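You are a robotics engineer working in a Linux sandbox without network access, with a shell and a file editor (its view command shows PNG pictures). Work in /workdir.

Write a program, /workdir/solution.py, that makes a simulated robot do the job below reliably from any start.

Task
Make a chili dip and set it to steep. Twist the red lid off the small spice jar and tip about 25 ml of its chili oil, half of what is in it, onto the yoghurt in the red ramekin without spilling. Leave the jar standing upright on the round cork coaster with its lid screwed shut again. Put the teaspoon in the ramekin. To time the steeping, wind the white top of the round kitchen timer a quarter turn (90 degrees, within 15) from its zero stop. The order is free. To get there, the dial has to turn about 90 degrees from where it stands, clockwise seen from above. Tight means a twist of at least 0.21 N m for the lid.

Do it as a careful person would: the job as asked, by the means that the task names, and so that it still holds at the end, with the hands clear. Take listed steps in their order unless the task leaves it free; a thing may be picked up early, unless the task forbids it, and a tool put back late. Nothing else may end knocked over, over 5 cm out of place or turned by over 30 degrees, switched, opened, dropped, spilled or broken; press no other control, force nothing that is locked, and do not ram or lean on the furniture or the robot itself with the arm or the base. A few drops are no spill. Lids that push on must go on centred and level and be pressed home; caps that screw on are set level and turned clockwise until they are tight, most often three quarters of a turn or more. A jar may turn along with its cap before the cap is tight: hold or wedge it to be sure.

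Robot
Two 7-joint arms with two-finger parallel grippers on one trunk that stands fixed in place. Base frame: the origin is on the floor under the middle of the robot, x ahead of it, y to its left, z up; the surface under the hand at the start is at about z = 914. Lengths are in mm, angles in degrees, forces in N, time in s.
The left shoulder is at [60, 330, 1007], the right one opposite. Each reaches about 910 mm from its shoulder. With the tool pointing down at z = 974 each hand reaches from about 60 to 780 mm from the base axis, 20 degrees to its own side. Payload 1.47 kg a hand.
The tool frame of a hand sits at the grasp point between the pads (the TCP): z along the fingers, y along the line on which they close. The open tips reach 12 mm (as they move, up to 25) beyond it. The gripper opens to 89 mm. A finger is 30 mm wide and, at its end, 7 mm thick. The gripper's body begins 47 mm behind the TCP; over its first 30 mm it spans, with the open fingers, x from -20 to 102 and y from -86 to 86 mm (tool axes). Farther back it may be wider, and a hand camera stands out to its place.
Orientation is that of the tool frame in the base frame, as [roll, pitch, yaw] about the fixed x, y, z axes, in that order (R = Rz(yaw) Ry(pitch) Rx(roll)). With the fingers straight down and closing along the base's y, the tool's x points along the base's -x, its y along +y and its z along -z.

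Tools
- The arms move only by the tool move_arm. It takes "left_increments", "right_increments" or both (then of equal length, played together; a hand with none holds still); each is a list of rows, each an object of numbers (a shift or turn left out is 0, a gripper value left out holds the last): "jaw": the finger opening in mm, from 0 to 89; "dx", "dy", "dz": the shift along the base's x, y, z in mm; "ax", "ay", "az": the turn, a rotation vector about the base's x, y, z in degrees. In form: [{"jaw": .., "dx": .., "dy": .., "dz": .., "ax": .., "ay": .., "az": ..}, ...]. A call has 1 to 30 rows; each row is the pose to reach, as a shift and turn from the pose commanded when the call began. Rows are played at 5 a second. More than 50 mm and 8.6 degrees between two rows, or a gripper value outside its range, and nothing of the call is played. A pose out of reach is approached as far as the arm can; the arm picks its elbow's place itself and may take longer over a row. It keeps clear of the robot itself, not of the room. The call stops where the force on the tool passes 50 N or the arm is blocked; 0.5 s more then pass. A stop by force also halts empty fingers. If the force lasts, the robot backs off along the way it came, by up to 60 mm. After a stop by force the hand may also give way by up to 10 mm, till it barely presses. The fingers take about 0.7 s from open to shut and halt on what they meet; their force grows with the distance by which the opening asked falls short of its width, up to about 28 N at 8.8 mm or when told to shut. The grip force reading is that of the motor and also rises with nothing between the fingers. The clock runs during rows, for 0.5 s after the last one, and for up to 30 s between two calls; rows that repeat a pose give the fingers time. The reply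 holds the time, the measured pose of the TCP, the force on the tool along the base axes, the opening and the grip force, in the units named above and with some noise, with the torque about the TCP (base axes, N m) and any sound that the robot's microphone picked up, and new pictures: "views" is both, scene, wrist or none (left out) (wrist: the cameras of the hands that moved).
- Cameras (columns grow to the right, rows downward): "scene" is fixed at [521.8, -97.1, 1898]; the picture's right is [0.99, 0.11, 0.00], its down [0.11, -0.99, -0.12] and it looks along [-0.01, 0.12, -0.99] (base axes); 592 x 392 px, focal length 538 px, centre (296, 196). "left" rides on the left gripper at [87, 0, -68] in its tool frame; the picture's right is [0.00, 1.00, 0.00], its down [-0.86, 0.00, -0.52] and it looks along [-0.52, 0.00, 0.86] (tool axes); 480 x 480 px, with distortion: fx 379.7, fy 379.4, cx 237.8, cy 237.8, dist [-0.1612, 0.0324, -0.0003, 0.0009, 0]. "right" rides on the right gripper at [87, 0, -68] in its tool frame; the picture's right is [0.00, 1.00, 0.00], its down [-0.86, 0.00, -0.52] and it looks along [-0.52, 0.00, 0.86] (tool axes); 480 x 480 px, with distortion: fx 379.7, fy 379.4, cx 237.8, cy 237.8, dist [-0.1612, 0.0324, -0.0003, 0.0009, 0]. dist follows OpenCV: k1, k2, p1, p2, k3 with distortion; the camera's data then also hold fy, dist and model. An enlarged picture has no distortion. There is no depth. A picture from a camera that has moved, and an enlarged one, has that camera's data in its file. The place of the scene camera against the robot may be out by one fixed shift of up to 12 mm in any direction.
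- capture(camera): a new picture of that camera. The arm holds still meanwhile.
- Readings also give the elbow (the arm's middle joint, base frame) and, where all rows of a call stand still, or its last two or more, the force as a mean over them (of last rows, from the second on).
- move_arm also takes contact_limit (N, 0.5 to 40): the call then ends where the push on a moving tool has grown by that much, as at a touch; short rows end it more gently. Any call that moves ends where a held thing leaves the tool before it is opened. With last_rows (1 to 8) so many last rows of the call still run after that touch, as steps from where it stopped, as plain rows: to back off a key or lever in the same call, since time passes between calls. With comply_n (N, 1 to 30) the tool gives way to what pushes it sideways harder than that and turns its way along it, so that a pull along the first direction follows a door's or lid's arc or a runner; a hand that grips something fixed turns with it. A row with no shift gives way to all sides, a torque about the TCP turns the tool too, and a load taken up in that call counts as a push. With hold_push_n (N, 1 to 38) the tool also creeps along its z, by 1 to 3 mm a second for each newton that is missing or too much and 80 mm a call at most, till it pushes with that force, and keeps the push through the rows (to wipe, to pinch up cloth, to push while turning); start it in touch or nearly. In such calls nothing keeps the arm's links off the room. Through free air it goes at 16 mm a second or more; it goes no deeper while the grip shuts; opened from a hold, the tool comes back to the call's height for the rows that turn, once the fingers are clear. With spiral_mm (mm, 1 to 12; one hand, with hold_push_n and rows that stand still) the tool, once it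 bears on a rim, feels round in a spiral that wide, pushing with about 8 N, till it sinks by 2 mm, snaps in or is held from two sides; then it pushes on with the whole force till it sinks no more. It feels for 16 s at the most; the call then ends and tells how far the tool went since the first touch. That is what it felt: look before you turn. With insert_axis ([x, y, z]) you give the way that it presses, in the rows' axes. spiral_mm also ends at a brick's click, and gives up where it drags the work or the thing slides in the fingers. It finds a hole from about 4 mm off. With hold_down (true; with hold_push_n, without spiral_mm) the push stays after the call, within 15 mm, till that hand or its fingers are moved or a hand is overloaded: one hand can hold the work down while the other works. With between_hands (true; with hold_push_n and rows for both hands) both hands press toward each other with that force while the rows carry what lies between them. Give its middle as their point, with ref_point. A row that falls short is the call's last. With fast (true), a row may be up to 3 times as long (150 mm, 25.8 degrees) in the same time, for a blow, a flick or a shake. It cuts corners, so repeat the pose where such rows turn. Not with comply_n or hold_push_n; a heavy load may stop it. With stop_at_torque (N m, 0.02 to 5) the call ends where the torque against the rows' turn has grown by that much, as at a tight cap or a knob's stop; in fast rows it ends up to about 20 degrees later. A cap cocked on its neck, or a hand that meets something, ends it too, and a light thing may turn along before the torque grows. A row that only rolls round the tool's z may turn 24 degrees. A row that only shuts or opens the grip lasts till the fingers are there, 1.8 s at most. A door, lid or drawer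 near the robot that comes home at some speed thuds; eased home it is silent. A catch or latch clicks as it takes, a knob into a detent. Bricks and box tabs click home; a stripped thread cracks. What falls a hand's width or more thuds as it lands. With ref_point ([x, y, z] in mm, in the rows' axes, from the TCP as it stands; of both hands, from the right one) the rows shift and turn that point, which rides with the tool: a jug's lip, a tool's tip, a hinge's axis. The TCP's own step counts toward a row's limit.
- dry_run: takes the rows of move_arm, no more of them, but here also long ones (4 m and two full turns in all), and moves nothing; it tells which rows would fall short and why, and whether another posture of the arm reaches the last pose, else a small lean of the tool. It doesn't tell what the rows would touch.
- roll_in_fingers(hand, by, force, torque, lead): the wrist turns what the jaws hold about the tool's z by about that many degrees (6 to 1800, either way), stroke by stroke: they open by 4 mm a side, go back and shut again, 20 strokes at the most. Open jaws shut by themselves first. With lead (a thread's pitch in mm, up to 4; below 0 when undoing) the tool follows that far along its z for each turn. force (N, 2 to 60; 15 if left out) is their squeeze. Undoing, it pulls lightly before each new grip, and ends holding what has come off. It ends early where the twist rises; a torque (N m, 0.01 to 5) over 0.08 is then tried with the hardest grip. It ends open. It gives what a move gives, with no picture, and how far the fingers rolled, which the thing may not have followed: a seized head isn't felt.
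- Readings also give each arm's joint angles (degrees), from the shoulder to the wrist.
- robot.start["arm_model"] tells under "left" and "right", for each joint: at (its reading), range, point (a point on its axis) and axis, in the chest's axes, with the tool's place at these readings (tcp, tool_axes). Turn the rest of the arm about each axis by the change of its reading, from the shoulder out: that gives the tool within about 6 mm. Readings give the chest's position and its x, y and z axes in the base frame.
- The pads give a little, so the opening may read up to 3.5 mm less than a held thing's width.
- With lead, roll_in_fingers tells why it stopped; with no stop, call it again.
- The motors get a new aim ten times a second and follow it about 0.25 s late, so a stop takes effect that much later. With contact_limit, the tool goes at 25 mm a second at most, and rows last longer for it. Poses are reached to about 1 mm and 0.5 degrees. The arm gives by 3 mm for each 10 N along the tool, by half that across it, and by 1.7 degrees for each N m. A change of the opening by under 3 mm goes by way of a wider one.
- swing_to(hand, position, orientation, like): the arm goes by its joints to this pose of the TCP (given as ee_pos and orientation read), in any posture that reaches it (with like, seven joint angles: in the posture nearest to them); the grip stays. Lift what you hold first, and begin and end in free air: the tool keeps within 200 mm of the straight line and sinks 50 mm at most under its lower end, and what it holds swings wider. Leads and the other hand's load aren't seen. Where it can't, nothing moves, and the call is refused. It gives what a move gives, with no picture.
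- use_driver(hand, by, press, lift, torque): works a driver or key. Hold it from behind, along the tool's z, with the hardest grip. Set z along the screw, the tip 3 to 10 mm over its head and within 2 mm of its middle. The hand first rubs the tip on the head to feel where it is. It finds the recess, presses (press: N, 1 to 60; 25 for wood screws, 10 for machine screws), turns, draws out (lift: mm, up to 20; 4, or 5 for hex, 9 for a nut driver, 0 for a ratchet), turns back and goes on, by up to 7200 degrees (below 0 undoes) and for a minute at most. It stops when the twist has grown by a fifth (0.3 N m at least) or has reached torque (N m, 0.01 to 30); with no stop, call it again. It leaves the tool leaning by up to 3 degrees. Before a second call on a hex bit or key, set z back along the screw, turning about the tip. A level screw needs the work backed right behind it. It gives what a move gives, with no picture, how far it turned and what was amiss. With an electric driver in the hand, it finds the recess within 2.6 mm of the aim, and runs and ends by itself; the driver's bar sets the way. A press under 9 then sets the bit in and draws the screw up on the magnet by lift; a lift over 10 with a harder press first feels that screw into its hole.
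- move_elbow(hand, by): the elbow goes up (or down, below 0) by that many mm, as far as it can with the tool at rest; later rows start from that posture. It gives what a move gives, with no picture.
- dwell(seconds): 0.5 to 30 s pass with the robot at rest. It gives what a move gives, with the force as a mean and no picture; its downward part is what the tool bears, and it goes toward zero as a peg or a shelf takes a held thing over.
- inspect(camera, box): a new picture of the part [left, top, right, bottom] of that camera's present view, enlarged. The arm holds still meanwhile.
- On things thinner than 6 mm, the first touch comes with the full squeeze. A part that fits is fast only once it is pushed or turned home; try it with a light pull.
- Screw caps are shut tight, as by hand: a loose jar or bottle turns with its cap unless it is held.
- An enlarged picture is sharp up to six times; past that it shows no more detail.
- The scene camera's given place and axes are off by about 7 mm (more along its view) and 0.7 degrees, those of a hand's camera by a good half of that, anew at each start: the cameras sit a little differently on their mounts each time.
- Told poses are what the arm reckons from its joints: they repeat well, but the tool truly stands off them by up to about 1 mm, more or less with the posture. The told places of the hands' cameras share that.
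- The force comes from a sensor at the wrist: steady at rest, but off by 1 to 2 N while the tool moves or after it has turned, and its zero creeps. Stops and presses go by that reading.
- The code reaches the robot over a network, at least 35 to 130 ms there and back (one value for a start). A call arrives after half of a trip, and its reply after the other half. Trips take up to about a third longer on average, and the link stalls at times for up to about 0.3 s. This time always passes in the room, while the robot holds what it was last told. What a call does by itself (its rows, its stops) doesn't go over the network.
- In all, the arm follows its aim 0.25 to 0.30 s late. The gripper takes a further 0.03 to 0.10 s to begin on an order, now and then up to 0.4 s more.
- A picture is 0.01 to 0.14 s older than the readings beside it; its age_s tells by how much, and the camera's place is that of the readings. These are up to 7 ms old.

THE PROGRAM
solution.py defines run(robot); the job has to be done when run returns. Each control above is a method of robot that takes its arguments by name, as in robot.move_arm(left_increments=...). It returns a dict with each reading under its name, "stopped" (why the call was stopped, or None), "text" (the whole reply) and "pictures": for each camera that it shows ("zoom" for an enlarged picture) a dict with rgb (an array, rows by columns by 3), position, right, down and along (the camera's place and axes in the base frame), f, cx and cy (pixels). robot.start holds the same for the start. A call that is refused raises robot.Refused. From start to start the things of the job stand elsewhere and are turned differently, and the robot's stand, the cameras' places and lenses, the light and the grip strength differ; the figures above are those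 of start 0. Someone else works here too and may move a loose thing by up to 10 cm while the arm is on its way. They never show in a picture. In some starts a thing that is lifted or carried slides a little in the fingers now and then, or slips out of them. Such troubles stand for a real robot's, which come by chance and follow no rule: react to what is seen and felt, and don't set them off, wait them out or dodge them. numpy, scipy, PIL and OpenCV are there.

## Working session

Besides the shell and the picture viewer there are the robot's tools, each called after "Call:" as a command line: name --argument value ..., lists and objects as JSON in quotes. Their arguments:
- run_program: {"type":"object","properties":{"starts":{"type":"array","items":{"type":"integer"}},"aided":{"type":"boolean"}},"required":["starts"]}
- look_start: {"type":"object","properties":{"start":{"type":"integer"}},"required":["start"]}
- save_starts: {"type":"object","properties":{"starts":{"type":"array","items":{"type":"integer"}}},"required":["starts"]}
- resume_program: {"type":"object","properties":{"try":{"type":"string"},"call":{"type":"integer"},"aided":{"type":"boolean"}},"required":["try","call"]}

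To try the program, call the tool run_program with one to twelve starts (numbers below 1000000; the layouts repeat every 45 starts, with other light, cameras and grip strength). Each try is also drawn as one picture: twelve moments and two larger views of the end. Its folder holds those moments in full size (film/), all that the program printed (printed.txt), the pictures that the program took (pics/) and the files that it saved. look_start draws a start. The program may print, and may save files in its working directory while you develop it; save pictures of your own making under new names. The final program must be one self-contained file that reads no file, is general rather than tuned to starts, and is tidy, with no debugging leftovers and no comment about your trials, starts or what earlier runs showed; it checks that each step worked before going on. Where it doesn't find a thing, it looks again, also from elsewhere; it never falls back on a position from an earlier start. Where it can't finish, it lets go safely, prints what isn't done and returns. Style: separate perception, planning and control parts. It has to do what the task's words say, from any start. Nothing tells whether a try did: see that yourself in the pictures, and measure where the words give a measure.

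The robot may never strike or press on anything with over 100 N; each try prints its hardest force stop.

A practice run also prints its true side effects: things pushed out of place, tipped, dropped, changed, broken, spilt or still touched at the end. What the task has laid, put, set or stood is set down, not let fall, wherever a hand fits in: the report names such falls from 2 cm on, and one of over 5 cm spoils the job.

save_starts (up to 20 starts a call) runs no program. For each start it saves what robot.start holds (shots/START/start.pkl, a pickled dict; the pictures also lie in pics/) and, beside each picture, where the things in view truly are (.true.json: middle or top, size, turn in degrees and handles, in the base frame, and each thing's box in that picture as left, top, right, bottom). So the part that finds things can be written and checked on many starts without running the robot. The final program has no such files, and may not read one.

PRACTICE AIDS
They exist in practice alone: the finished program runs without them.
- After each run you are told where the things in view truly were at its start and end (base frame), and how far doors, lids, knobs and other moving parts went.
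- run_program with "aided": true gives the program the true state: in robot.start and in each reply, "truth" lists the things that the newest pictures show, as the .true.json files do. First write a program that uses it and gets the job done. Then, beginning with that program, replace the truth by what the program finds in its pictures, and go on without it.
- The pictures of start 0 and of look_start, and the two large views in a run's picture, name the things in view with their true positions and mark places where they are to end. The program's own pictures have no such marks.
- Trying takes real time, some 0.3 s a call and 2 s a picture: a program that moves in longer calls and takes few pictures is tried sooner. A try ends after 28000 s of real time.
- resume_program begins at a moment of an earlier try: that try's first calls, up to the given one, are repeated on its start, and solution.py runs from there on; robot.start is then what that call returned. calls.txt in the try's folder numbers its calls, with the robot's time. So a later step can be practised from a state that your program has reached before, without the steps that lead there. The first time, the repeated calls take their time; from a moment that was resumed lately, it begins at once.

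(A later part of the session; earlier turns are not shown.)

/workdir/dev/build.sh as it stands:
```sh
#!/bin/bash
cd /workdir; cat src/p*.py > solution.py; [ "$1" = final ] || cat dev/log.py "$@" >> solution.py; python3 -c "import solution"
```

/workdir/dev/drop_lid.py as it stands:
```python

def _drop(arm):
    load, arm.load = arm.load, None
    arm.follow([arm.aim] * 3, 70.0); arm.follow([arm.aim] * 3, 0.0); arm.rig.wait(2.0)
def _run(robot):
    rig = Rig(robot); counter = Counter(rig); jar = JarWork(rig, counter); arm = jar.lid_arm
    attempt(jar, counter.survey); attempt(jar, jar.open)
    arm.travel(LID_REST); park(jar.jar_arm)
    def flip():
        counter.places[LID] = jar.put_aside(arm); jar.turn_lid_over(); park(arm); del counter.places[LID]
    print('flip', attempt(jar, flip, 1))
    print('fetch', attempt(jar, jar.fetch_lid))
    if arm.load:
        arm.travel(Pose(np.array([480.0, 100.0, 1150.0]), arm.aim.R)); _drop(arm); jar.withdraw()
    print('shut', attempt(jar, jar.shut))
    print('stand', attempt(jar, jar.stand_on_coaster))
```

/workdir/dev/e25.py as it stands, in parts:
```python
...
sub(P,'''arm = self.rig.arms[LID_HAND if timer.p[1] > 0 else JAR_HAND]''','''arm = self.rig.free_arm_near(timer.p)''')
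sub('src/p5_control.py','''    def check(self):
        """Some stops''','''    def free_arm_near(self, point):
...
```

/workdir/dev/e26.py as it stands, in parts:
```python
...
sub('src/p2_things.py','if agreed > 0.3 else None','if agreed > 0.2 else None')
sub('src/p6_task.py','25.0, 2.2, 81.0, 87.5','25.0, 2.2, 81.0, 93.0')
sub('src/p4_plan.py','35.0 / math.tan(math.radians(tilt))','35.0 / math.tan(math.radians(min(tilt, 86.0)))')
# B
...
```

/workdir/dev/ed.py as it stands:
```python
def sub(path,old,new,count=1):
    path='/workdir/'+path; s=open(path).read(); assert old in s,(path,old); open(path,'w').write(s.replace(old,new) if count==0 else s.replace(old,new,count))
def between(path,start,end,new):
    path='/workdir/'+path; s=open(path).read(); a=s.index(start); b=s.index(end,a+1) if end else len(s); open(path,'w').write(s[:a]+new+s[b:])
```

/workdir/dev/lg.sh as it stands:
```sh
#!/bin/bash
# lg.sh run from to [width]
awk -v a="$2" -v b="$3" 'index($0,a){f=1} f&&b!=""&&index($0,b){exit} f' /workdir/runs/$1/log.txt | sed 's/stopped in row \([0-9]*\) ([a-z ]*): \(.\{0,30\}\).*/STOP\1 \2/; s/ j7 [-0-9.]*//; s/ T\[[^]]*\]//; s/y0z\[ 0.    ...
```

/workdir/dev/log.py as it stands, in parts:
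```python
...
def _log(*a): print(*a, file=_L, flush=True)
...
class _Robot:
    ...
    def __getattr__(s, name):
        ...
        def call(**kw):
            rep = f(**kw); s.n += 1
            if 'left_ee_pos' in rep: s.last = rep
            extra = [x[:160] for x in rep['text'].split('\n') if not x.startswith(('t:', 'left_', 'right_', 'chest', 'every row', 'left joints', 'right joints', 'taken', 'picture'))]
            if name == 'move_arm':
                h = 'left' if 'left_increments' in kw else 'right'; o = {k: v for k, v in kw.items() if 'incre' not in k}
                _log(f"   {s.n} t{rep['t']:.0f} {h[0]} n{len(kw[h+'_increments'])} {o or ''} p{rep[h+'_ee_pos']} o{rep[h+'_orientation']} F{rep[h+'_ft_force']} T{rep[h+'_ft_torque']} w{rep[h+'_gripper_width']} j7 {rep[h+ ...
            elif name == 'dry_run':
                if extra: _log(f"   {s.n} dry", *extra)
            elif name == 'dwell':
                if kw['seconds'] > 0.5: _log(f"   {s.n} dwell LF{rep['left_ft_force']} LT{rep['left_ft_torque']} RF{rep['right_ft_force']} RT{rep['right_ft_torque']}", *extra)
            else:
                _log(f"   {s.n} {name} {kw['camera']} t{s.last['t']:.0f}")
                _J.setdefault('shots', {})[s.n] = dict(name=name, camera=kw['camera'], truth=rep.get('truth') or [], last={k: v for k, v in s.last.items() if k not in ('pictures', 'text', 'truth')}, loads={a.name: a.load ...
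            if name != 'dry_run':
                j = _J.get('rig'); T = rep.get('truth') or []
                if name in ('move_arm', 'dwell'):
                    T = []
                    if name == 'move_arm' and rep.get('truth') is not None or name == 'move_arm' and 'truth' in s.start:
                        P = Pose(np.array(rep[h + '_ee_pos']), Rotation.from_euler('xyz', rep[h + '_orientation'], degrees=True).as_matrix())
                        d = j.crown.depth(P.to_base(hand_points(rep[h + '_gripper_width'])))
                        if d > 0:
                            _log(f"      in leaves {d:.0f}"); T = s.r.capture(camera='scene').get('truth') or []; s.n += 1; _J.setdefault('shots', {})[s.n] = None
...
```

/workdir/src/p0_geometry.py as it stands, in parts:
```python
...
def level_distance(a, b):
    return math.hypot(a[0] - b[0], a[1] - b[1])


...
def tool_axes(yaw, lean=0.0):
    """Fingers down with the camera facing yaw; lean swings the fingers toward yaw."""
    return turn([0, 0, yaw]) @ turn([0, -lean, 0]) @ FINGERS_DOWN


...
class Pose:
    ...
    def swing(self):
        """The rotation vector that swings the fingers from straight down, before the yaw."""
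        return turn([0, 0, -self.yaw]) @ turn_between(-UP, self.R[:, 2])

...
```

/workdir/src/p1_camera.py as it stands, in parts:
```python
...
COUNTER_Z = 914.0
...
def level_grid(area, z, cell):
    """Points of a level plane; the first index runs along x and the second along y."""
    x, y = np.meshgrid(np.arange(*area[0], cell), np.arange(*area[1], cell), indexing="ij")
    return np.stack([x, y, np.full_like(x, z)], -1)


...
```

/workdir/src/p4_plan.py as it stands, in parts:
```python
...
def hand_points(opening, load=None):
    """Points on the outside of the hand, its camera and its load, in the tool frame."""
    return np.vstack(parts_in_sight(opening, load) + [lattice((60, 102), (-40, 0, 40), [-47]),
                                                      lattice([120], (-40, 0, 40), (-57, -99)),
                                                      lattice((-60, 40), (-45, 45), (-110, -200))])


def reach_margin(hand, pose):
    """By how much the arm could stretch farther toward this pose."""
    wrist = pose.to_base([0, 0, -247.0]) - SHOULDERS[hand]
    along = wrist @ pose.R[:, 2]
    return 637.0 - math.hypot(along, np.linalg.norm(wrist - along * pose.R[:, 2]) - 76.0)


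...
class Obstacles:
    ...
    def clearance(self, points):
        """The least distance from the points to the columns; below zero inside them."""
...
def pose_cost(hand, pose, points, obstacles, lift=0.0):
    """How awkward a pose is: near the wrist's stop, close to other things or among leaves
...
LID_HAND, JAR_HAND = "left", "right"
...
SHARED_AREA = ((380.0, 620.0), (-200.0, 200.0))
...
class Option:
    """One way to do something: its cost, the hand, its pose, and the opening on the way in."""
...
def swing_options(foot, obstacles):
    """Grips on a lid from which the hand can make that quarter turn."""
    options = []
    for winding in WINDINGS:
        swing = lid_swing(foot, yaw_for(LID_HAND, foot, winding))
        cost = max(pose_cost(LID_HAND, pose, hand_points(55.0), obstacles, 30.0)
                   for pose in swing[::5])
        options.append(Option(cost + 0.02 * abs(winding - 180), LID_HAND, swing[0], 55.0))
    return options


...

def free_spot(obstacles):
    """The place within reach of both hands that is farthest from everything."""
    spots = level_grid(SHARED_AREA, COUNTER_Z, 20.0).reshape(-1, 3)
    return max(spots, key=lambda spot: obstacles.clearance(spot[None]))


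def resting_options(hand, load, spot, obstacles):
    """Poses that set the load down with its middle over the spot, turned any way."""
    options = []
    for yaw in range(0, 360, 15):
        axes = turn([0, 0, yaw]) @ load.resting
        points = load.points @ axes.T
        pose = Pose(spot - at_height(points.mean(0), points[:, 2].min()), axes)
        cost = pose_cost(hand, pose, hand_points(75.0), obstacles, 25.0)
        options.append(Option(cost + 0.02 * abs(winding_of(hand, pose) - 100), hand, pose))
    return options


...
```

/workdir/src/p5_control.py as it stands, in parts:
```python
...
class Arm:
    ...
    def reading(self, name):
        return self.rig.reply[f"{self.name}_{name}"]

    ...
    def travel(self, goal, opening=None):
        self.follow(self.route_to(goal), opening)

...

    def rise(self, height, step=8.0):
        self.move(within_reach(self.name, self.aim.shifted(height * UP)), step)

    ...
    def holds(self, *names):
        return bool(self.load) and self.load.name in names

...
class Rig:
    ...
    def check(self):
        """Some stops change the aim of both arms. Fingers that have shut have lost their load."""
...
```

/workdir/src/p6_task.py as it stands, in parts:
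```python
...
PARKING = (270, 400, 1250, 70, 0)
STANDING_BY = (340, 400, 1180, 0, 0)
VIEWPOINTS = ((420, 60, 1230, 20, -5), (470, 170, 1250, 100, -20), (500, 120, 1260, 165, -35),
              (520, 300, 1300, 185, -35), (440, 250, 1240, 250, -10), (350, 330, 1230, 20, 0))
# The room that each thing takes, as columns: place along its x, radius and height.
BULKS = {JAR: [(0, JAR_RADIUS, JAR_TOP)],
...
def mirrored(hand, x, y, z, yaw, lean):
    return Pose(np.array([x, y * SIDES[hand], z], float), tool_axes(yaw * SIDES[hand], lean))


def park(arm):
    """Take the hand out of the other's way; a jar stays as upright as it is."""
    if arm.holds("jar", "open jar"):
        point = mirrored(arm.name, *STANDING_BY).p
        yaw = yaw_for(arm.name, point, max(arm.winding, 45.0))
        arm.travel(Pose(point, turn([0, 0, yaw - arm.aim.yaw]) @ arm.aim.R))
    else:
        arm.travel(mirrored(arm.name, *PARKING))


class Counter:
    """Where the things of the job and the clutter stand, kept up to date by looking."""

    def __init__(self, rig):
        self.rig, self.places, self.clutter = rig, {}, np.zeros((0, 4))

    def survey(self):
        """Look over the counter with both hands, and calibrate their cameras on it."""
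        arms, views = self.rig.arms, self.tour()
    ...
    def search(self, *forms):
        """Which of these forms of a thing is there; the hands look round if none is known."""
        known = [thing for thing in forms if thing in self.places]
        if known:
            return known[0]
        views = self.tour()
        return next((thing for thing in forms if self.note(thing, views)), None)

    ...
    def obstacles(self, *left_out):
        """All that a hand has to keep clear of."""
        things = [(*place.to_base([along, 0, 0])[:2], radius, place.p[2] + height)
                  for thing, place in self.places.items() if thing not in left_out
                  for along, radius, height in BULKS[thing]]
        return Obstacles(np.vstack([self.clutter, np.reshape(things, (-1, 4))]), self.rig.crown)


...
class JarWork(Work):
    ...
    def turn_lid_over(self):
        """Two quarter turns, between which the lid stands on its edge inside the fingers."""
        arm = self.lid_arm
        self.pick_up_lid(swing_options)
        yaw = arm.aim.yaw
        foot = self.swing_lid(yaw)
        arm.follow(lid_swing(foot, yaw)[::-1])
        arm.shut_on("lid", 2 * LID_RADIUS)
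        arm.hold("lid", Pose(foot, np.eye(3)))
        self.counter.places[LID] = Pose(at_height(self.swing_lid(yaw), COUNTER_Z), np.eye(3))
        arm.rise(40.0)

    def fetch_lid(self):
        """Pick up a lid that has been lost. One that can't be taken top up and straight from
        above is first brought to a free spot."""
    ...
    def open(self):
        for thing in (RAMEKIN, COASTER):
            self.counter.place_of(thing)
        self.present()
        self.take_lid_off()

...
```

View /workdir/view/a.png

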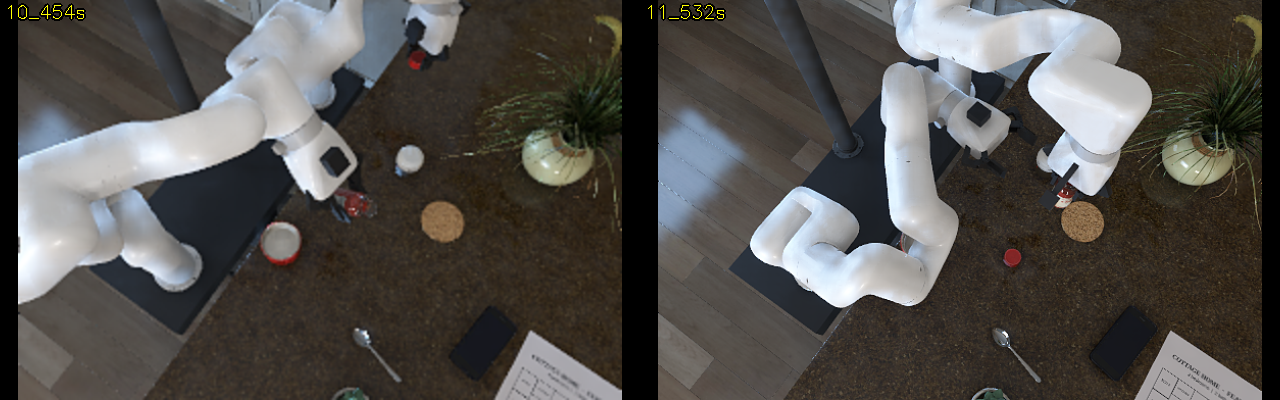

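```bash
cd /workdir && cat > dev/e27.py <<'EOF'
from ed import *
between('src/p6_task.py','def park(arm):','class Counter:','''def park(arm):
    """Take the hand out of the other's way, with its elbow in the usual place."""
    if arm.name == JAR_HAND and arm.holds("jar", "open jar"):
        arm.travel(STANDING_BY)
    else:
        arm.travel(mirrored(arm.name, *PARKING))
        if not arm.load:
            arm.take_posture(PARKED_JOINTS)


''')
sub('src/p6_task.py','''STANDING_BY = (340, 400, 1180, 0, 0)
''','')
sub('src/p6_task.py','''# The room that each thing takes''','''PARKED_JOINTS = (25.0, -39.0, -17.0, 99.0, -13.0, 119.0, -106.0)
STANDING_BY = Pose(np.array([350.0, -520.0, 1210.0]), tool_axes(-75.0, 45.0))
# The room that each thing takes''')
sub('src/p5_control.py','''    def rise(self, height''','''    def take_posture(self, joints):
        """Bring an arm that has strayed far from these joint angles back, at the same pose."""
        if np.abs(np.subtract(self.reading("joint angles"), joints)).max() > 35.0:
            self.aim = self.pose
            self.rig.reply = self.robot.swing_to(
                hand=self.name, position=self.reading("ee_pos"),
                orientation=self.reading("orientation"), like=list(joints))
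            self.rig.check()

    def rise(self, height''')
between('src/p4_plan.py','def free_spot(','def resting_options','''def free_spot(obstacles):
    """A place within reach of both hands, and far from everything."""
    spots = level_grid(SHARED_AREA, COUNTER_Z, 20.0).reshape(-1, 3)
    return max(spots, key=lambda spot: (min(obstacles.clearance(spot[None]), 140.0)
                                        - 0.2 * level_distance(spot, spots.mean(0))))


''')
sub('src/p4_plan.py','''        cost = max(pose_cost(LID_HAND, pose, hand_points(55.0), obstacles, 30.0)
                   for pose in swing[::5])
        options.append(Option(cost + 0.02 * abs(winding - 180), LID_HAND, swing[0], 55.0))
''','''        cost = max(pose_cost(LID_HAND, pose, hand_points(55.0), obstacles, 30.0)
                   + 0.1 * abs(reach_margin(LID_HAND, pose) - 170.0) for pose in swing[::5])
        options.append(Option(cost, LID_HAND, swing[0], 55.0))
''')
sub('src/p6_task.py','''        arm.rise(40.0)

    def fetch_lid''','''        arm.rise(40.0)
        park(arm)

    def fetch_lid''')
sub('dev/log.py','''            elif name == 'dry_run':''','''            elif name == 'swing_to':
                h = kw['hand']; _log(f"   {s.n} t{rep['t']:.0f} SWING_TO {h} p{rep[h+'_ee_pos']} j{rep[h+'_joint angles']}", *extra)
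            elif name == 'dry_run':''')
sub('dev/log.py',"if name != 'dry_run':","if name not in ('dry_run', 'swing_to'):")
sub('dev/log.py',""" j7 {rep[h+'_joint angles'][6]}", *extra)""",""" j7 {rep[h+'_joint angles'][6]} j{np.array(rep[h+'_joint angles'][:6]).round().astype(int)} e{np.array(rep[h+'_elbow']).round().astype(int)}", *extra)""")
sub('dev/lg.sh','s/ j7 [-0-9.]*//;','s/ j7 [-0-9.]*//; s/ e\\[[^]]*\\]//;')
EOF
cd dev && python3 e27.py && cd .. && dev/build.sh dev/drop_lid.py
```

```text
(no output)
```

Call:
run_program --starts '[14,15,5]' --aided true

```text
start 14: the program ran to its end; ended at 633 s after 326 calls; force stops 0; side effects: none; picture: runs/030_start14/film.png
truly, at the start (base frame, mm): spice jar middle [466.0, -163.0, 964.0], turned 29.0 degrees; ramekin middle [295.0, -166.0, 937.0], turned -100.0 degrees; coaster middle [574.0, 89.0, 917.0], turned -174.0 degrees; teaspoon middle [593.0, -251.0, 921.0], turned 165.0 degrees; dial middle [435.0, 168.0, 962.0], turned to 0.0 degrees (shut 0.0, open 355.0); kitchen timer middle [435.0, 168.0, 931.0], turned -33.0 degrees; lid middle [466.0, -163.0, 1008.0], turned 29.0 degrees; grass leaves middle [596.0, 308.0, 1092.0], turned to 1.4 degrees (shut -85.0, open 70.0); grass leaves middle [644.0, 277.0, 1073.0], turned to 0.3 degrees (shut -85.0, open 70.0); grass leaves middle [675.0, 320.0, 1157.0], turned to 0.0 degrees (shut -85.0, open 70.0); grass leaves middle [655.0, 350.0, 1160.0], turned to 0.0 degrees (shut -85.0, open 70.0); grass leaves middle [598.0, 389.0, 1108.0], turned to 0.8 degrees (shut -85.0, open 70.0); grass leaves middle [621.0, 381.0, 1154.0], turned to 0.8 degrees (shut -85.0, open 70.0); grass leaves middle [717.0, 277.0, 1084.0],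 turned to 0.1 degrees (shut -85.0, open 70.0); grass leaves middle [730.0, 283.0, 1124.0], turned to 0.2 degrees (shut -85.0, open 70.0); grass leaves middle [734.0, 289.0, 1118.0], turned to 0.0 degrees (shut -85.0, open 70.0)
truly, at the end (base frame, mm): spice jar middle [574.0, 88.0, 970.0], turned 50.0 degrees; ramekin middle [295.0, -166.0, 937.0], turned -100.0 degrees; coaster middle [574.0, 89.0, 917.0], turned -174.0 degrees; teaspoon middle [593.0, -251.0, 921.0], turned 165.0 degrees; dial middle [435.0, 168.0, 962.0], turned to 0.0 degrees (shut 0.0, open 355.0); grass leaves middle [598.0, 389.0, 1108.0], turned to 0.8 degrees (shut -85.0, open 70.0); grass leaves middle [621.0, 381.0, 1154.0], turned to 0.8 degrees (shut -85.0, open 70.0); grass leaves middle [596.0, 308.0, 1092.0], turned to 1.4 degrees (shut -85.0, open 70.0); grass leaves middle [655.0, 350.0, 1160.0], turned to 0.0 degrees (shut -85.0, open 70.0); grass leaves middle [675.0, 320.0, 1157.0], turned to 0.0 degrees (shut -85.0, open 70.0); grass leaves middle [674.0, 414.0, 1125.0], turned to 0.0 degrees (shut -85.0, open 70.0); grass leaves middle [668.0, 440.0, 1105.0], turned to 0.0 degrees (shut -85.0, open 70.0); kitchen timer middle [435.0, 168.0, 931.0], turned -33.0 degrees; grass leaves middle [644.0, 277.0, 1073.0], turned to 0.3 degrees (shut -85.0, open 70.0); succulent middle [600.0, -370.0, 966.0], turned 20.0 degrees
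truly, parts that move: dial turns from 0 (shut) to 355 (open) degrees: 0 at the start, 0 to 0 on the way, 0 at the end; grass leaves turns from -85 (shut) to 70 (open) degrees: 1.4 at the start, 0 to 1.4 on the way, 0 at the end; grass leaves turns from -85 (shut) to 70 (open) degrees: 0.3 at the start, 0 to 0.3 on the way, 0.3 at the end; grass leaves turns from -85 (shut) to 70 (open) degrees: 0.8 at the start, 0.8 to 0.8 on the way, 0.8 at the end; grass leaves turns from -85 (shut) to 70 (open) degrees: 0.1 at the start, 0.1 to 0.2 on the way, 0.2 at the end; grass leaves turns from -85 (shut) to 70 (open) degrees: 0 at the start, 0 to 0.1 on the way, 0.1 at the end; grass leaves turns from -85 (shut) to 70 (open) degrees: 0 at the start, 0 to 0 on the way, 0 at the end; grass leaves turns from -85 (shut) to 70 (open) degrees: 0.1 at the start, 0.1 to 0.1 on the way, 0.1 at the end
flip True
fetch True
shut True
stand True
sim time 632.6 calls 326 cpu 13

start 15: the program ran to its end; ended at 662 s after 344 calls; force stops 1, the hardest at 51 N; side effects: none; picture: runs/030_start15/film.png
truly, at the start (base frame, mm): spice jar middle [273.0, 52.0, 964.0], turned -154.0 degrees; ramekin middle [575.0, 90.0, 937.0], turned 136.0 degrees; coaster middle [515.0, 230.0, 917.0], turned 78.0 degrees; teaspoon middle [654.0, -128.0, 921.0], turned 11.0 degrees; dial middle [417.0, 19.0, 962.0], turned to 0.0 degrees (shut 0.0, open 355.0); lid middle [273.0, 52.0, 1008.0], turned -154.0 degrees; kitchen timer middle [417.0, 19.0, 931.0], turned -170.0 degrees; grass leaves middle [596.0, 408.0, 1092.0], turned to 1.4 degrees (shut -85.0, open 70.0); grass leaves middle [644.0, 377.0, 1073.0], turned to 0.3 degrees (shut -85.0, open 70.0); grass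 leaves middle [675.0, 420.0, 1157.0], turned to 0.0 degrees (shut -85.0, open 70.0); grass leaves middle [621.0, 481.0, 1154.0], turned to 0.8 degrees (shut -85.0, open 70.0); grass leaves middle [655.0, 450.0, 1160.0], turned to 0.0 degrees (shut -85.0, open 70.0); grass leaves middle [598.0, 489.0, 1108.0], turned to 0.8 degrees (shut -85.0, open 70.0); grass leaves middle [717.0, 377.0, 1084.0], turned to 0.1 degrees (shut -85.0, open 70.0); grass leaves middle [730.0, 383.0, 1124.0], turned to 0.2 degrees (shut -85.0, open 70.0)
truly, at the end (base frame, mm): spice jar middle [516.0, 230.0, 970.0], turned -113.0 degrees; ramekin middle [575.0, 90.0, 937.0], turned 136.0 degrees; coaster middle [515.0, 230.0, 917.0], turned 78.0 degrees; teaspoon middle [654.0, -128.0, 921.0], turned 11.0 degrees; dial middle [417.0, 19.0, 962.0], turned to 0.0 degrees (shut 0.0, open 355.0); grass leaves middle [596.0, 408.0, 1092.0], turned to 1.4 degrees (shut -85.0, open 70.0); grass leaves middle [598.0, 489.0, 1108.0], turned to 0.8 degrees (shut -85.0, open 70.0); grass leaves middle [621.0, 481.0, 1154.0], turned to 0.8 degrees (shut -85.0, open 70.0); lid middle [516.0, 230.0, 1015.0], turned -35.0 degrees; grass leaves middle [655.0, 450.0, 1160.0], turned to 0.0 degrees (shut -85.0, open 70.0); grass leaves middle [644.0, 377.0, 1073.0], turned to 0.3 degrees (shut -85.0, open 70.0); grass leaves middle [675.0, 420.0, 1157.0], turned to 0.0 degrees (shut -85.0, open 70.0); measuring jug middle [600.0, -480.0, 986.0], turned 100.0 degrees; grass leaves middle [674.0, 514.0, 1125.0], turned to 0.0 degrees (shut -85.0, open 70.0); grass leaves middle [668.0, 540.0, 1105.0], turned to 0.0 degrees (shut -85.0, open 70.0)
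truly, parts that move: dial turns from 0 (shut) to 355 (open) degrees: 0 at the start, 0 to 0 on the way, 0 at the end; grass leaves turns from -85 (shut) to 70 (open) degrees: 1.4 at the start, 0 to 1.4 on the way, 0 at the end; grass leaves turns from -85 (shut) to 70 (open) degrees: 0.3 at the start, 0 to 0.3 on the way, 0 at the end; grass leaves turns from -85 (shut) to 70 (open) degrees: 0.8 at the start, 0.8 to 0.8 on the way, 0.8 at the end; grass leaves turns from -85 (shut) to 70 (open) degrees: 0.1 at the start, 0.1 to 0.2 on the way, 0.2 at the end; grass leaves turns from -85 (shut) to 70 (open) degrees: 0 at the start, 0 to 0 on the way, 0 at the end; grass leaves turns from -85 (shut) to 70 (open) degrees: 0.1 at the start, 0.1 to 0.1 on the way, 0.1 at the end; grass leaves turns from -85 (shut) to 70 (open) degrees: 0 at the start, 0 to 0.1 on the way, 0.1 at the end
flip True
fetch True
shut True
Trouble: the right hand was stopped: stopped in row 10 (right hand): the force on the tool passed its limit at 51 N (the readings are from after the stop); the commanded pose is now the measured one
stand True
sim time 662.2 calls 344 cpu 13

start 5: the program ran to its end; ended at 628 s after 325 calls; force stops 0; side effects: none; picture: runs/030_start5/film.png
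truly, at the start (base frame, mm): spice jar middle [376.0, 249.0, 964.0], turned 89.0 degrees; ramekin middle [628.0, 3.0, 937.0], turned -90.0 degrees; coaster middle [650.0, 199.0, 917.0], turned 172.0 degrees; teaspoon middle [406.0, -160.0, 921.0], turned 40.0 degrees; dial middle [526.0, -43.0, 962.0], turned to 0.0 degrees (shut 0.0, open 355.0); lid middle [376.0, 249.0, 1008.0], turned 89.0 degrees; grass leaves middle [596.0, 358.0, 1092.0], turned to 1.4 degrees (shut -85.0, open 70.0); grass leaves middle [644.0, 327.0, 1073.0], turned to 0.3 degrees (shut -85.0, open 70.0); grass leaves middle [598.0, 439.0, 1108.0], turned to 0.8 degrees (shut -85.0, open 70.0); grass leaves middle [621.0, 431.0, 1154.0], turned to 0.8 degrees (shut -85.0, open 70.0); succulent middle [600.0, -320.0, 966.0], turned 20.0 degrees; grass leaves middle [655.0, 400.0, 1160.0], turned to 0.0 degrees (shut -85.0, open 70.0); grass leaves middle [675.0, 370.0, 1157.0], turned to 0.0 degrees (shut -85.0, open 70.0); measuring jug middle [600.0, -530.0, 986.0], turned 100.0 degrees; grass leaves middle [717.0, 327.0, 1084.0], turned to 0.1 degrees (shut -85.0, open 70.0); kitchen timer middle [526.0, -43.0, 931.0], turned -90.0 degrees
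truly, at the end (base frame, mm): spice jar middle [650.0, 197.0, 970.0], turned 108.0 degrees; ramekin middle [628.0, 3.0, 937.0], turned -90.0 degrees; coaster middle [650.0, 199.0, 917.0], turned 172.0 degrees; teaspoon middle [406.0, -160.0, 921.0], turned 40.0 degrees; dial middle [526.0, -43.0, 962.0], turned to 0.0 degrees (shut 0.0, open 355.0); grass leaves middle [598.0, 439.0, 1108.0], turned to 0.8 degrees (shut -85.0, open 70.0); grass leaves middle [596.0, 358.0, 1092.0], turned to 1.4 degrees (shut -85.0, open 70.0); grass leaves middle [621.0, 431.0, 1154.0], turned to 0.8 degrees (shut -85.0, open 70.0); grass leaves middle [655.0, 400.0, 1160.0], turned to 0.0 degrees (shut -85.0, open 70.0); grass leaves middle [675.0, 370.0, 1157.0], turned to 0.0 degrees (shut -85.0, open 70.0); grass leaves middle [644.0, 327.0, 1073.0], turned to 0.3 degrees (shut -85.0, open 70.0); measuring jug middle [600.0, -530.0, 986.0], turned 100.0 degrees
truly, parts that move: dial turns from 0 (shut) to 355 (open) degrees: 0 at the start, 0 to 0 on the way, 0 at the end; grass leaves turns from -85 (shut) to 70 (open) degrees: 1.4 at the start, 0 to 1.4 on the way, 0 at the end; grass leaves turns from -85 (shut) to 70 (open) degrees: 0.3 at the start, 0 to 0.3 on the way, 0.3 at the end; grass leaves turns from -85 (shut) to 70 (open) degrees: 0.8 at the start, 0.8 to 0.8 on the way, 0.8 at the end; grass leaves turns from -85 (shut) to 70 (open) degrees: 0.1 at the start, 0.1 to 0.2 on the way, 0.2 at the end; grass leaves turns from -85 (shut) to 70 (open) degrees: 0 at the start, 0 to 0.1 on the way, 0.1 at the end; grass leaves turns from -85 (shut) to 70 (open) degrees: 0 at the start, 0 to 0 on the way, 0 at the end; grass leaves turns from -85 (shut) to 70 (open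) degrees: 0.1 at the start, 0.1 to 0.1 on the way, 0.1 at the end
flip True
fetch True
shut True
stand True
sim time 628.4 calls 325 cpu 13
```

```bash
cd /workdir && dev/lg.sh 030_start15 "> tighten_lid" "" 210 | grep -v "dwell\|in leaves\|^< note\|capture" | cut -c1-200 | awk 'NR<=75'; grep -h "SWING_TO" runs/030*/log.txt | cut -c1-200; grep -h "MOVED lid" runs/030*/log.txt
```

```text
> tighten_lid()
> grip_lid_squarely(172.00)
> reach_for_lid()
 284 t561 l n2 p[499.1, 42.1, 1163.7] o[-179.8, 0.1, -93.1] F[0.0, 0.1, -0.1] w57.7 j[ 2 18 42 66 -12 100]
 285 t565 l n15 p[500.6, 43.8, 1152.7] o[179.7, 0.7, -7.8] F[-0.1, 0.0, 0.2] w57.7 j[10 16 30 68 -7 98]
 287 t567 l n1 p[499.5, 41.7, 1155.5] o[179.8, 0.2, -7.8] F[0.1, 0.2, 0.0] w57.7 j[10 16 30 68 -8 98]
 290 t571 l n3 p[498.9, 40.0, 1156.3] o[179.8, 0.2, -8.1] F[0.0, -2.7, 0.5] w38.9 j[10 16 30 68 -8 99]
 292 t573 l n1 p[499.2, 39.2, 1156.0] o[179.8, 0.2, -8.0] F[0.6, -2.3, 1.1] w38.9 j[10 16 30 68 -8 98]
 294 t575 l n1 p[499.3, 38.9, 1156.1] o[179.8, 0.2, -8.0] F[0.2, -1.8, 1.3] w38.9 j[10 16 30 68 -8 99]
 296 t577 l n1 p[499.4, 38.7, 1156.4] o[179.9, 0.2, -8.0] F[0.6, -1.5, 1.2] w38.9 j[10 16 30 67 -8 99]
 298 t579 l n1 p[499.4, 38.0, 1155.8] o[-180.0, 0.2, -8.0] F[0.3, 0.5, 1.3] w38.9 j[10 16 30 67 -8 99]
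 299 t583 l n29 {'stop_at_torque': 0.2} p[499.1, 38.8, 1155.4] o[-179.6, 0.3, -73.3] F[0.3, 1.7, -0.1] w38.9 j[ 6 17 37 68 -10 99] STOP14 the torque grew by the amount 
< twist = -0.18
 301 t585 l n2 p[499.3, 38.6, 1155.1] o[-179.7, 0.2, -76.2] F[0.0, -0.1, 0.1] w38.9 j[ 5 17 37 68 -10 98]
< twist = 0.26
 303 t587 l n2 p[499.5, 38.5, 1155.7] o[-179.7, 0.1, -80.1] F[0.1, -0.6, 0.1] w38.9 j[ 5 17 38 68 -11 98]
< twist = 0.33
< tighten_lid = 73.33
> stand_on_coaster()
> hand_back()
> present()
 305 t591 r n15 p[472.7, 10.6, 1137.8] o[-166.8, 77.1, -173.9] F[-1.0, -1.9, -4.5] w41.1 j[ 29 -10 29 126 -85 60] stops so far: 1, the hardest at 51 N STOP10 the force on the tool passed i
! present Trouble('the right hand was stopped: STOP10 the force on the tool passed i
> withdraw()
 306 t592 l n2 p[480.7, 18.0, 1181.6] o[178.9, -2.8, -83.2] F[0.0, 0.0, -0.1] w54.8 j[ 7 18 39 63 -9 102] stops so far: 1, the hardest at 51 N
 307 t595 l n10 p[482.4, 23.3, 1281.5] o[-170.7, -12.1, -84.6] F[0.2, -0.1, -0.3] w54.8 j[ 6 13 39 54 -8 100] stops so far: 1, the hardest at 51 N
 308 t599 l n14 p[269.1, 399.4, 1248.6] o[-179.8, -0.1, -110.2] F[0.1, 0.3, -0.2] w54.8 j[-10 -36 -4 100 -2 116] stops so far: 1, the hardest at 51 N
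> stand_on_coaster()
> hand_back()
> present()
 309 t602 r n10 p[399.2, -78.3, 1158.1] o[-179.8, 44.0, 172.7] F[-0.1, 0.2, -1.3] w41.1 j[ 40 -31 11 128 -35 61] stops so far: 1, the hardest at 51 N
 310 t606 r n21 p[499.3, 42.2, 1103.3] o[-163.2, 88.9, -171.0] F[-1.0, 0.3, -1.6] w41.1 j[ 28 5 35 123 -103 75] stops so far: 1, the hardest at 51 N
 312 t608 r n1 p[500.3, 39.7, 1105.1] o[-36.8, 90.0, -44.4] F[-0.7, 0.4, -1.8] w41.1 j[ 28 4 34 123 -104 76] stops so far: 1, the hardest at 51 N
 SLID spice jar in right off [ 7.6 -0.9 -5.1] tilt 2 expected 0
< refit_held jar [48.4 -0. 4.9] -> [52.7 -0. 3.3]
> reach_for_lid()
 315 t613 l n14 p[498.9, 37.5, 1205.4] o[-178.4, -0.7, -98.3] F[-0.1, 0.1, 0.0] w69.6 j[ 11 21 36 52 -13 108] stops so far: 1, the hardest at 51 N
 316 t616 l n9 {'contact_limit': 6.0} p[498.8, 38.5, 1160.8] o[-179.5, -0.3, -98.2] F[0.1, 0.1, -0.1] w69.6 j[ 6 16 36 67 -10 99] stops so far: 1, the hardest at 51 N
 317 t617 l n2 p[498.7, 38.4, 1160.9] o[-179.5, -0.3, -98.2] F[0.2, 0.1, 0.0] w69.6 j[ 6 16 36 67 -10 99] stops so far: 1, the hardest at 51 N
> grasp(left, P[ 499.5 39.5 1161.6]y82s[0. 0.], jar, 39.00)
 318 t618 l n1 {'contact_limit': 6.0} p[498.7, 38.4, 1160.9] o[-179.5, -0.3, -98.2] F[0.1, 0.1, 0.0] w69.6 j[ 6 16 36 67 -10 99] stops so far: 1, the hardest at 51 N
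 319 t619 l n3 p[499.0, 38.3, 1160.7] o[-179.6, 0.1, -98.2] F[-0.3, 0.0, 0.2] w39.2 j[ 7 17 36 67 -10 99] stops so far: 1, the hardest at 51 N
 320 t621 r n2 p[500.5, 39.9, 1104.7] o[175.7, 90.0, 167.9] F[-0.6, 0.2, 0.1] w88.8 j[ 28 5 34 123 -104 76] stops so far: 1, the hardest at 51 N
 321 t622 r n5 p[430.5, 48.9, 1105.0] o[-179.3, 90.0, 172.8] F[-0.5, 0.2, 0.1] w88.8 j[ 33 0 39 127 -97 82] stops so far: 1, the hardest at 51 N
 322 t624 r n8 p[399.9, -81.0, 1159.8] o[179.8, 45.3, 171.8] F[0.0, 0.2, 1.1] w88.8 j[ 41 -31 10 128 -37 61] stops so far: 1, the hardest at 51 N
 323 t629 r n20 p[270.2, -400.5, 1250.0] o[179.9, 0.5, 109.9] F[0.9, 0.4, 0.8] w88.8 j[ 23 -40 -17 99 -13 119] stops so far: 1, the hardest at 51 N
> approach(coaster, (.,.))
< choose = (left,opt(0 P[ 515. 228.8 1029.1]y82s[0. 0.] w95 m163))
< clear_look(left, [515. 228.7 914. ], 60.00, [[-0.1 -1. 0. ] [-1. 0.1 0. ] [ 0. 0. -1. ]]) = P[ 605.8 228.7 1105.5]y82s[0. 0.]
 325 t634 l n15 p[605.8, 227.3, 1104.9] o[-179.6, 0.1, -98.2] F[0.2, 0.1, 0.1] w39.2 j[-14 19 32 73 -10 90] stops so far: 1, the hardest at 51 N
 327 t636 l n1 p[604.8, 229.4, 1104.5] o[179.9, 0.0, -98.2] F[-0.2, 0.1, 0.1] w39.2 j[-14 19 32 72 -10 91] stops so far: 1, the hardest at 51 N
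 SLID spice jar in left off [-0.9 -1. 3.1] tilt 1 expected 0
 330 t641 l n17 p[514.9, 229.1, 1053.6] o[179.9, 0.0, -98.2] F[-0.1, 0.0, 0.3] w39.2 j[-18 -3 30 106 2 77] stops so far: 1, the hardest at 51 N
 SLID spice jar in left off [-1.1 -1.2 2.8] tilt 1 expected 0
< approach = (left,P[ 514.8 229.6 1029.1]y82s[0. 0.])
> set_down(left, P[ 514.8 229.6 1029.1]y82s[0. 0.])
 333 t643 l n1 p[514.7, 230.3, 1054.4] o[179.9, 0.0, -98.2] F[-0.2, 0.0, 0.0] w39.2 j[-18 -3 30 106 2 77] stops so far: 1, the hardest at 51 N
 334 t648 l n25 {'contact_limit': 3.0} p[514.9, 229.8, 1032.2] o[179.9, 0.0, -98.2] F[0.0, 0.1, 0.6] w39.2 j[-18 -3 29 109 1 74] stops so far: 1, the hardest at 51 N STOP19 the force on the tool chang
 335 t650 l n2 p[514.4, 230.1, 1030.7] o[179.9, 0.0, -98.2] F[0.0, 0.1, 0.1] w47.4 j[-18 -3 29 109 2 73] stops so far: 1, the hardest at 51 N
 336 t651 l n4 p[514.2, 229.8, 1055.9] o[179.9, 0.0, -98.2] F[0.3, 0.1, 0.0] w47.4 j[-18 -3 29 105 2 77] stops so far: 1, the hardest at 51 N
 337 t653 l n4 p[513.4, 230.8, 1105.6] o[179.9, 0.0, -98.2] F[0.1, -0.1, -0.1] w47.4 j[-17 -2 29 97 1 86] stops so far: 1, the hardest at 51 N
 338 t654 l n2 p[513.4, 230.6, 1105.8] o[179.9, 0.0, -98.2] F[0.2, 0.0, -0.2] w88.8 j[-17 -2 29 97 1 86] stops so far: 1, the hardest at 51 N
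 340 t656 l n1 p[515.1, 229.6, 1107.1] o[179.9, 0.0, -98.2] F[-0.1, 0.0, -0.1] w88.8 j[-17 -2 29 96 1 86] stops so far: 1, the hardest at 51 N
 MOVED spice jar [516. 230. 992.] -> [516. 230. 970.] tilt 0
 MOVED lid [ 515. 230. 1037.] -> [ 516. 230. 1015.] tilt 0
 343 t660 l n12 p[269.8, 399.5, 1250.0] o[-179.8, -0.3, -110.0] F[-0.2, 0.1, 0.0] w88.8 j[-19 -36 0 99 1 116] stops so far: 1, the hardest at 51 N
 344 t662 SWING_TO left p[269.0, 399.3, 1250.0] j[24.7, -40.0, -18.1, 98.7, -12.9, 119.1, -105.6] stops so far: 1, the hardest at 51 N
   111 t243 SWING_TO left p[270.0, 399.8, 1250.0] j[24.5, -39.5, -18.0, 98.4, -13.1, 119.4, -106.0]
   179 t370 SWING_TO left p[269.0, 400.2, 1249.6] j[24.5, -40.1, -17.7, 98.9, -13.3, 119.1, -106.2]
   326 t633 SWING_TO left p[270.0, 400.6, 1250.5] j[24.7, -39.8, -18.0, 98.5, -13.3, 119.3, -105.8]
   111 t238 SWING_TO left p[269.3, 401.2, 1250.4] j[24.6, -39.6, -18.4, 98.3, -12.9, 119.5, -105.9]
   179 t364 SWING_TO left p[270.1, 400.4, 1249.8] j[24.9, -39.9, -17.9, 98.7, -13.5, 119.1, -106.1]
   344 t662 SWING_TO left p[269.0, 399.3, 1250.0] j[24.7, -40.0, -18.1, 98.7, -12.9, 119.1, -105.6] stops so far: 1, the hardest at 51 N
   87 t187 SWING_TO left p[270.0, 399.8, 1250.1] j[24.8, -40.0, -18.1, 98.7, -13.1, 119.0, -106.3]
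   206 t425 SWING_TO left p[269.6, 399.6, 1250.3] j[24.6, -39.8, -17.8, 98.6, -13.2, 119.2, -105.7]
   325 t628 SWING_TO left p[270.3, 400.1, 1249.2] j[24.5, -39.7, -17.9, 98.7, -13.2, 119.1, -105.7]
      MOVED lid [ 503.   40. 1155.] -> [481. -80. 923.] tilt 0
      MOVED lid [481. -80. 923.] -> [479. -83. 923.] tilt 180
      MOVED lid [479. -83. 923.] -> [480. -80. 923.] tilt 180
      MOVED lid [480. -80. 923.] -> [482. -83. 923.] tilt 0
      MOVED lid [482. -83. 923.] -> [479.  99. 923.] tilt 0
      MOVED lid [ 573.   90. 1039.] -> [ 574.   88. 1015.] tilt 0
      MOVED lid [ 503.   39. 1153.] -> [ 440. -160.  923.] tilt 0
      MOVED lid [ 438. -161.  923.] -> [474.  99. 923.] tilt 0
      MOVED lid [ 515.  230. 1037.] -> [ 516.  230. 1015.] tilt 0
      MOVED lid [ 503.   39. 1154.] -> [400.  79. 923.] tilt 0
      MOVED lid [400.  79. 923.] -> [403.  76. 923.] tilt 0
      MOVED lid [403.  76. 923.] -> [478.  96. 923.] tilt 0
```

```bash
cd /workdir && dev/lg.sh 030_start15 "> seat_lid" "> tighten_lid" 210 | grep -v "dwell\|in leaves\|^< note\|capture" | cut -c1-170 | sed 's/ j\[[^]]*\]//' | awk 'NR<=75';  dev/lg.sh 030_start15 "> open(" "> seat_lid" 210 | grep "refit_held\|spice jar in" | uniq | cut -c1-100 | sed -n '1,3p;$p'; dev/lg.sh 030_start15 "> shut(" "> seat_lid" 210 | tail -6
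```

```text
> seat_lid()
 241 t491 l n17 p[503.7, 40.4, 1266.2] o[169.9, 8.3, 96.4] F[-0.1, -0.1, 0.1] w38.9
 SLID spice jar in right off [ 2.3 -1.1 -2. ] tilt 1 expected 0
 SLID lid in left off [-1. 0.2 10.2] tilt 13 expected 13
< refit_held lid [ 0. 0. 110.5] -> [ 1.3 -0.1 118.7]
> press_lid(277.00)
 244 t494 l n5 p[504.2, 39.0, 1199.7] o[-179.8, -0.1, 97.0] F[0.0, -0.2, 0.1] w38.9
 246 t498 l n15 {'contact_limit': 4.0} p[504.0, 38.6, 1188.4] o[-180.0, 0.0, 97.0] F[0.0, -0.3, 0.6] w38.9 STOP12 the force on the tool changed 
 247 t501 l n12 {'hold_push_n': 6.0} p[503.5, 39.1, 1186.4] o[179.8, 0.0, 97.0] F[0.2, -0.5, 5.9] w38.9
< press_lid = [0. 1. 0.]
< lid_offset = [-0.1 0.8 11.5]
 248 t502 l n2 p[504.1, 39.5, 1194.8] o[179.6, 0.5, 97.0] F[0.1, -0.1, -0.4] w38.9
> press_lid(277.00)
 249 t503 l n1 p[505.3, 41.4, 1196.2] o[-180.0, 0.0, 97.0] F[0.0, -0.2, -0.1] w38.9
 251 t505 l n1 p[504.2, 41.2, 1197.8] o[-180.0, 0.0, 97.0] F[0.0, 0.1, -0.5] w38.9
 253 t509 l n15 {'contact_limit': 4.0} p[504.1, 41.2, 1186.1] o[-180.0, 0.0, 97.0] F[0.0, -0.2, 0.7] w38.9 STOP12 the force on the tool changed 
 254 t512 l n12 {'hold_push_n': 6.0} p[503.2, 41.4, 1185.2] o[179.8, 0.2, 97.0] F[1.1, -0.3, 6.1] w38.9
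< press_lid = [-0.7 -0.7 0. ]
< lid_offset = [-0. -0.2 11.6]
 255 t513 l n2 p[504.2, 41.6, 1192.6] o[180.0, 0.0, 97.0] F[0.2, 0.0, -0.3] w38.9
> press_lid(277.00)
 256 t514 l n1 p[503.1, 39.3, 1194.1] o[-179.5, -0.1, 97.0] F[0.3, 0.0, 0.0] w38.9
 258 t516 l n1 p[502.3, 39.2, 1197.0] o[180.0, 0.0, 97.0] F[0.2, 0.2, -0.2] w38.9
 260 t520 l n15 {'contact_limit': 4.0} p[502.4, 39.3, 1184.5] o[180.0, -0.1, 97.0] F[0.3, -0.2, 1.0] w38.9 STOP12 the force on the tool changed 
 261 t523 l n12 {'hold_push_n': 6.0} p[502.0, 39.1, 1182.9] o[179.8, 0.1, 97.0] F[-0.1, -0.1, 6.5] w38.9
< press_lid = [0.1 1. 0. ]
< lid_offset = [ 0.8 -0.1 11.4]
 262 t524 l n2 p[502.5, 39.7, 1190.9] o[-180.0, -0.1, 97.0] F[0.0, -0.2, -0.1] w38.9
> press_lid(277.00)
 263 t525 l n1 p[502.6, 41.6, 1192.2] o[-180.0, 0.0, 97.0] F[-0.1, -0.1, 0.1] w38.9
 265 t526 l n1 p[502.7, 41.4, 1194.6] o[-180.0, 0.0, 97.0] F[0.1, 0.0, 0.2] w38.9
 267 t531 l n15 {'contact_limit': 4.0} p[502.8, 42.0, 1182.2] o[179.9, 0.2, 97.0] F[-0.1, -0.1, 0.7] w38.9 STOP12 the force on the tool changed 
 268 t534 l n12 {'hold_push_n': 6.0} p[502.4, 41.6, 1181.0] o[179.7, 0.0, 97.0] F[0.2, 0.0, 6.1] w38.9
< press_lid = [ 0. -1. 0.]
< lid_offset = [ 1. 0.3 11.5]
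 269 t535 l n2 p[502.2, 41.9, 1188.5] o[179.9, -0.4, 97.0] F[0.2, 0.0, -0.1] w38.9
> press_lid(277.00)
 270 t536 l n1 p[502.4, 39.1, 1190.0] o[-179.7, -0.3, 97.0] F[-0.2, -0.1, 0.0] w38.9
 272 t538 l n1 p[502.1, 39.8, 1192.9] o[180.0, 0.1, 97.0] F[0.0, 0.0, 0.0] w38.9
 274 t542 l n15 {'contact_limit': 4.0} p[502.1, 39.1, 1180.2] o[180.0, 0.1, 97.0] F[0.2, -0.3, 1.0] w38.9 STOP12 the force on the tool changed 
 275 t545 l n12 {'hold_push_n': 6.0} p[501.9, 39.3, 1178.8] o[179.9, 0.3, 97.0] F[-0.5, -0.7, 6.5] w38.9
< press_lid = [-0.9 0.4 0. ]
< lid_offset = [ 0.1 -0.2 11.5]
 276 t546 l n2 p[501.7, 39.7, 1186.5] o[180.0, 0.1, 97.0] F[-0.2, 0.2, -0.1] w38.9
> press_lid(277.00)
 277 t546 l n1 p[500.5, 39.5, 1188.0] o[179.9, 0.2, 97.0] F[-0.1, 0.0, -0.1] w38.9
 279 t548 l n1 p[500.0, 40.6, 1191.4] o[-179.7, -0.3, 97.0] F[-0.1, 0.3, 0.4] w38.9
 281 t553 l n15 {'contact_limit': 4.0} p[500.2, 39.9, 1169.2] o[-179.9, -0.3, 97.0] F[0.9, -0.3, -0.5] w38.9
 282 t556 l n12 {'hold_push_n': 6.0} p[500.2, 39.7, 1167.9] o[180.0, -0.1, 97.0] F[0.6, -0.9, 5.9] w38.9
< press_lid = [0.9 0.5 0. ]
< lid_offset = [0.5 0.4 0.5]
 283 t560 l n16 {'hold_push_n': 5.0, 'stop_at_torque': 0.3} p[498.8, 40.2, 1166.7] o[-179.5, -0.8, -93.2] F[1.2, -4.1, 4.6] w38.9
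 held spice jar in right off [ 0.2 -0.6 0. ] tilt 0 expected 0
< refit_held jar [45. 0. 3.] -> [45. -0. 1.5]
 held spice jar in right off [ 0.1 -0.4 0.6] tilt 45 expected 45
< refit_held jar [45. 0. 3.] -> [48.4 -0. 4.9]
 237 t481 r n29 p[399.5, -79.8, 1159.7] o[180.0, 45.0, 171.9] F[0.4, 0.0, -0.9] w41.1 j[ 41 -31 10 128 -37 62]
 238 t486 r n21 p[499.1, 40.7, 1105.6] o[102.1, 89.7, 94.2] F[-0.1, 0.4, -1.2] w41.1 j[ 30 4 32 123 -104 76]
 240 capture right t487
 SLID spice jar in right off [ 5.2 -1.1 -0. ] tilt 1 expected 0
 SLID lid in left off [-1.1 0.2 9.8] tilt 0 expected 0
< refit_held jar [45. 0. 3.] -> [48.4 -0. 4.9]
```

```bash
cd /workdir/dev && cat > taps.py <<'EOF'
import glob,re,sys,numpy as np
np.set_printoptions(precision=1,suppress=True)
def nums(s): return np.array([float(x) for x in re.findall(r'-?\d+\.?\d*',s)])
def seats(pats):
  for f in sorted(x for p in pats for x in glob.glob(f'/workdir/runs/{p}*/log.txt')):
    taps=[]; 
    for l in open(f):
        if l.startswith('> seat_lid'): taps=[]
        if "{'hold_push_n': 6.0}" in l: p=nums(re.search(r' p\[(.*?)\]',l)[1]); T=nums(re.search(r' T\[(.*?)\]',l)[1]); F=nums(re.search(r' F\[(.*?)\]',l)[1])
        if l.startswith('< press_lid'): b=nums(l.split('=')[1])
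        if l.startswith('< lid_offset'): taps.append((p,b,nums(l.split('=')[1]),T,F))
        if "'hold_push_n': 5.0" in l and taps: yield f.split('/')[-2],taps,nums(re.search(r' p\[(.*?)\]',l)[1]); taps=[]
if __name__=='__main__':
  for run,taps,end in seats(sys.argv[1:]):
    t=taps[-1][0]; out=''
    for p,b,o,T,F in taps[:-1]:
        d=(t-p)[:2]; out+=f" | d{d} b{b[:2]} {d@b[:2]:.1f} z{o[2]:.0f}"
    print(run,len(taps),f"z{taps[-1][2][2]:.1f}",out)
EOF
python3 taps.py 024 029 030
```

```text
024_start11 1 z0.4 
024_start18 1 z-0.3 
024_start19 1 z0.6 
024_start25 6 z2.2  | d[-0.5  2.8] b[0.6 0.8] 1.9 z13 | d[-1.6  0.5] b[-0.8 -0.6] 1.0 z13 | d[0.9 2. ] b[0.1 1. ] 2.1 z14 | d[1.  0.2] b[0.3 1. ] 0.5 z13 | d[-0.3 -1.5] b[ 0.2 -1. ] 1.4 z14
024_start26 3 z-4.4  | d[-3.5 -3.8] b[-0.7 -0.7] 5.1 z15 | d[-1.  -2.2] b[-0.8 -0.6] 2.1 z14
024_start30 2 z0.6  | d[-2.7 -0.8] b[-0.9 -0.4] 2.7 z12
024_start35 3 z-1.1  | d[-0.2 -0.5] b[1.  0.3] -0.3 z10 | d[-2.  -1.6] b[-0.9 -0.5] 2.6 z10
024_start36 1 z-0.3 
024_start38 1 z0.1 
024_start4 1 z1.8 
024_start9 2 z-6.3  | d[ 2.8 -1.4] b[ 0.9 -0.5] 3.2 z5
029_start17 3 z0.5  | d[-0.7  0.9] b[0.3 1. ] 0.7 z12 | d[-1.8 -1.5] b[-0.8 -0.6] 2.3 z11
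030_start14 5 z1.4  | d[-1.7  1.5] b[-0.9  0.4] 2.1 z13 | d[1.3 0.3] b[0.5 0.9] 0.9 z13 | d[-0.4 -0.4] b[ 0.9 -0.3] -0.2 z12 | d[-2.5 -0.4] b[-0.9  0.3] 2.1 z13
030_start15 6 z0.5  | d[-3.3  0.6] b[0. 1.] 0.6 z12 | d[-3.  -1.7] b[-0.7 -0.7] 3.3 z12 | d[-1.8  0.6] b[0.1 1. ] 0.4 z11 | d[-2.2 -1.9] b[ 0. -1.] 1.9 z12 | d[-1.7  0.4] b[-0.9  0.4] 1.7 z12
030_start5 4 z-0.4  | d[0.8 1.7] b[-0.8  0.6] 0.4 z11 | d[ 2.4 -0.4] b[ 0.7 -0.7] 2.0 z11 | d[1.3 1.5] b[0.5 0.9] 2.0 z11
```

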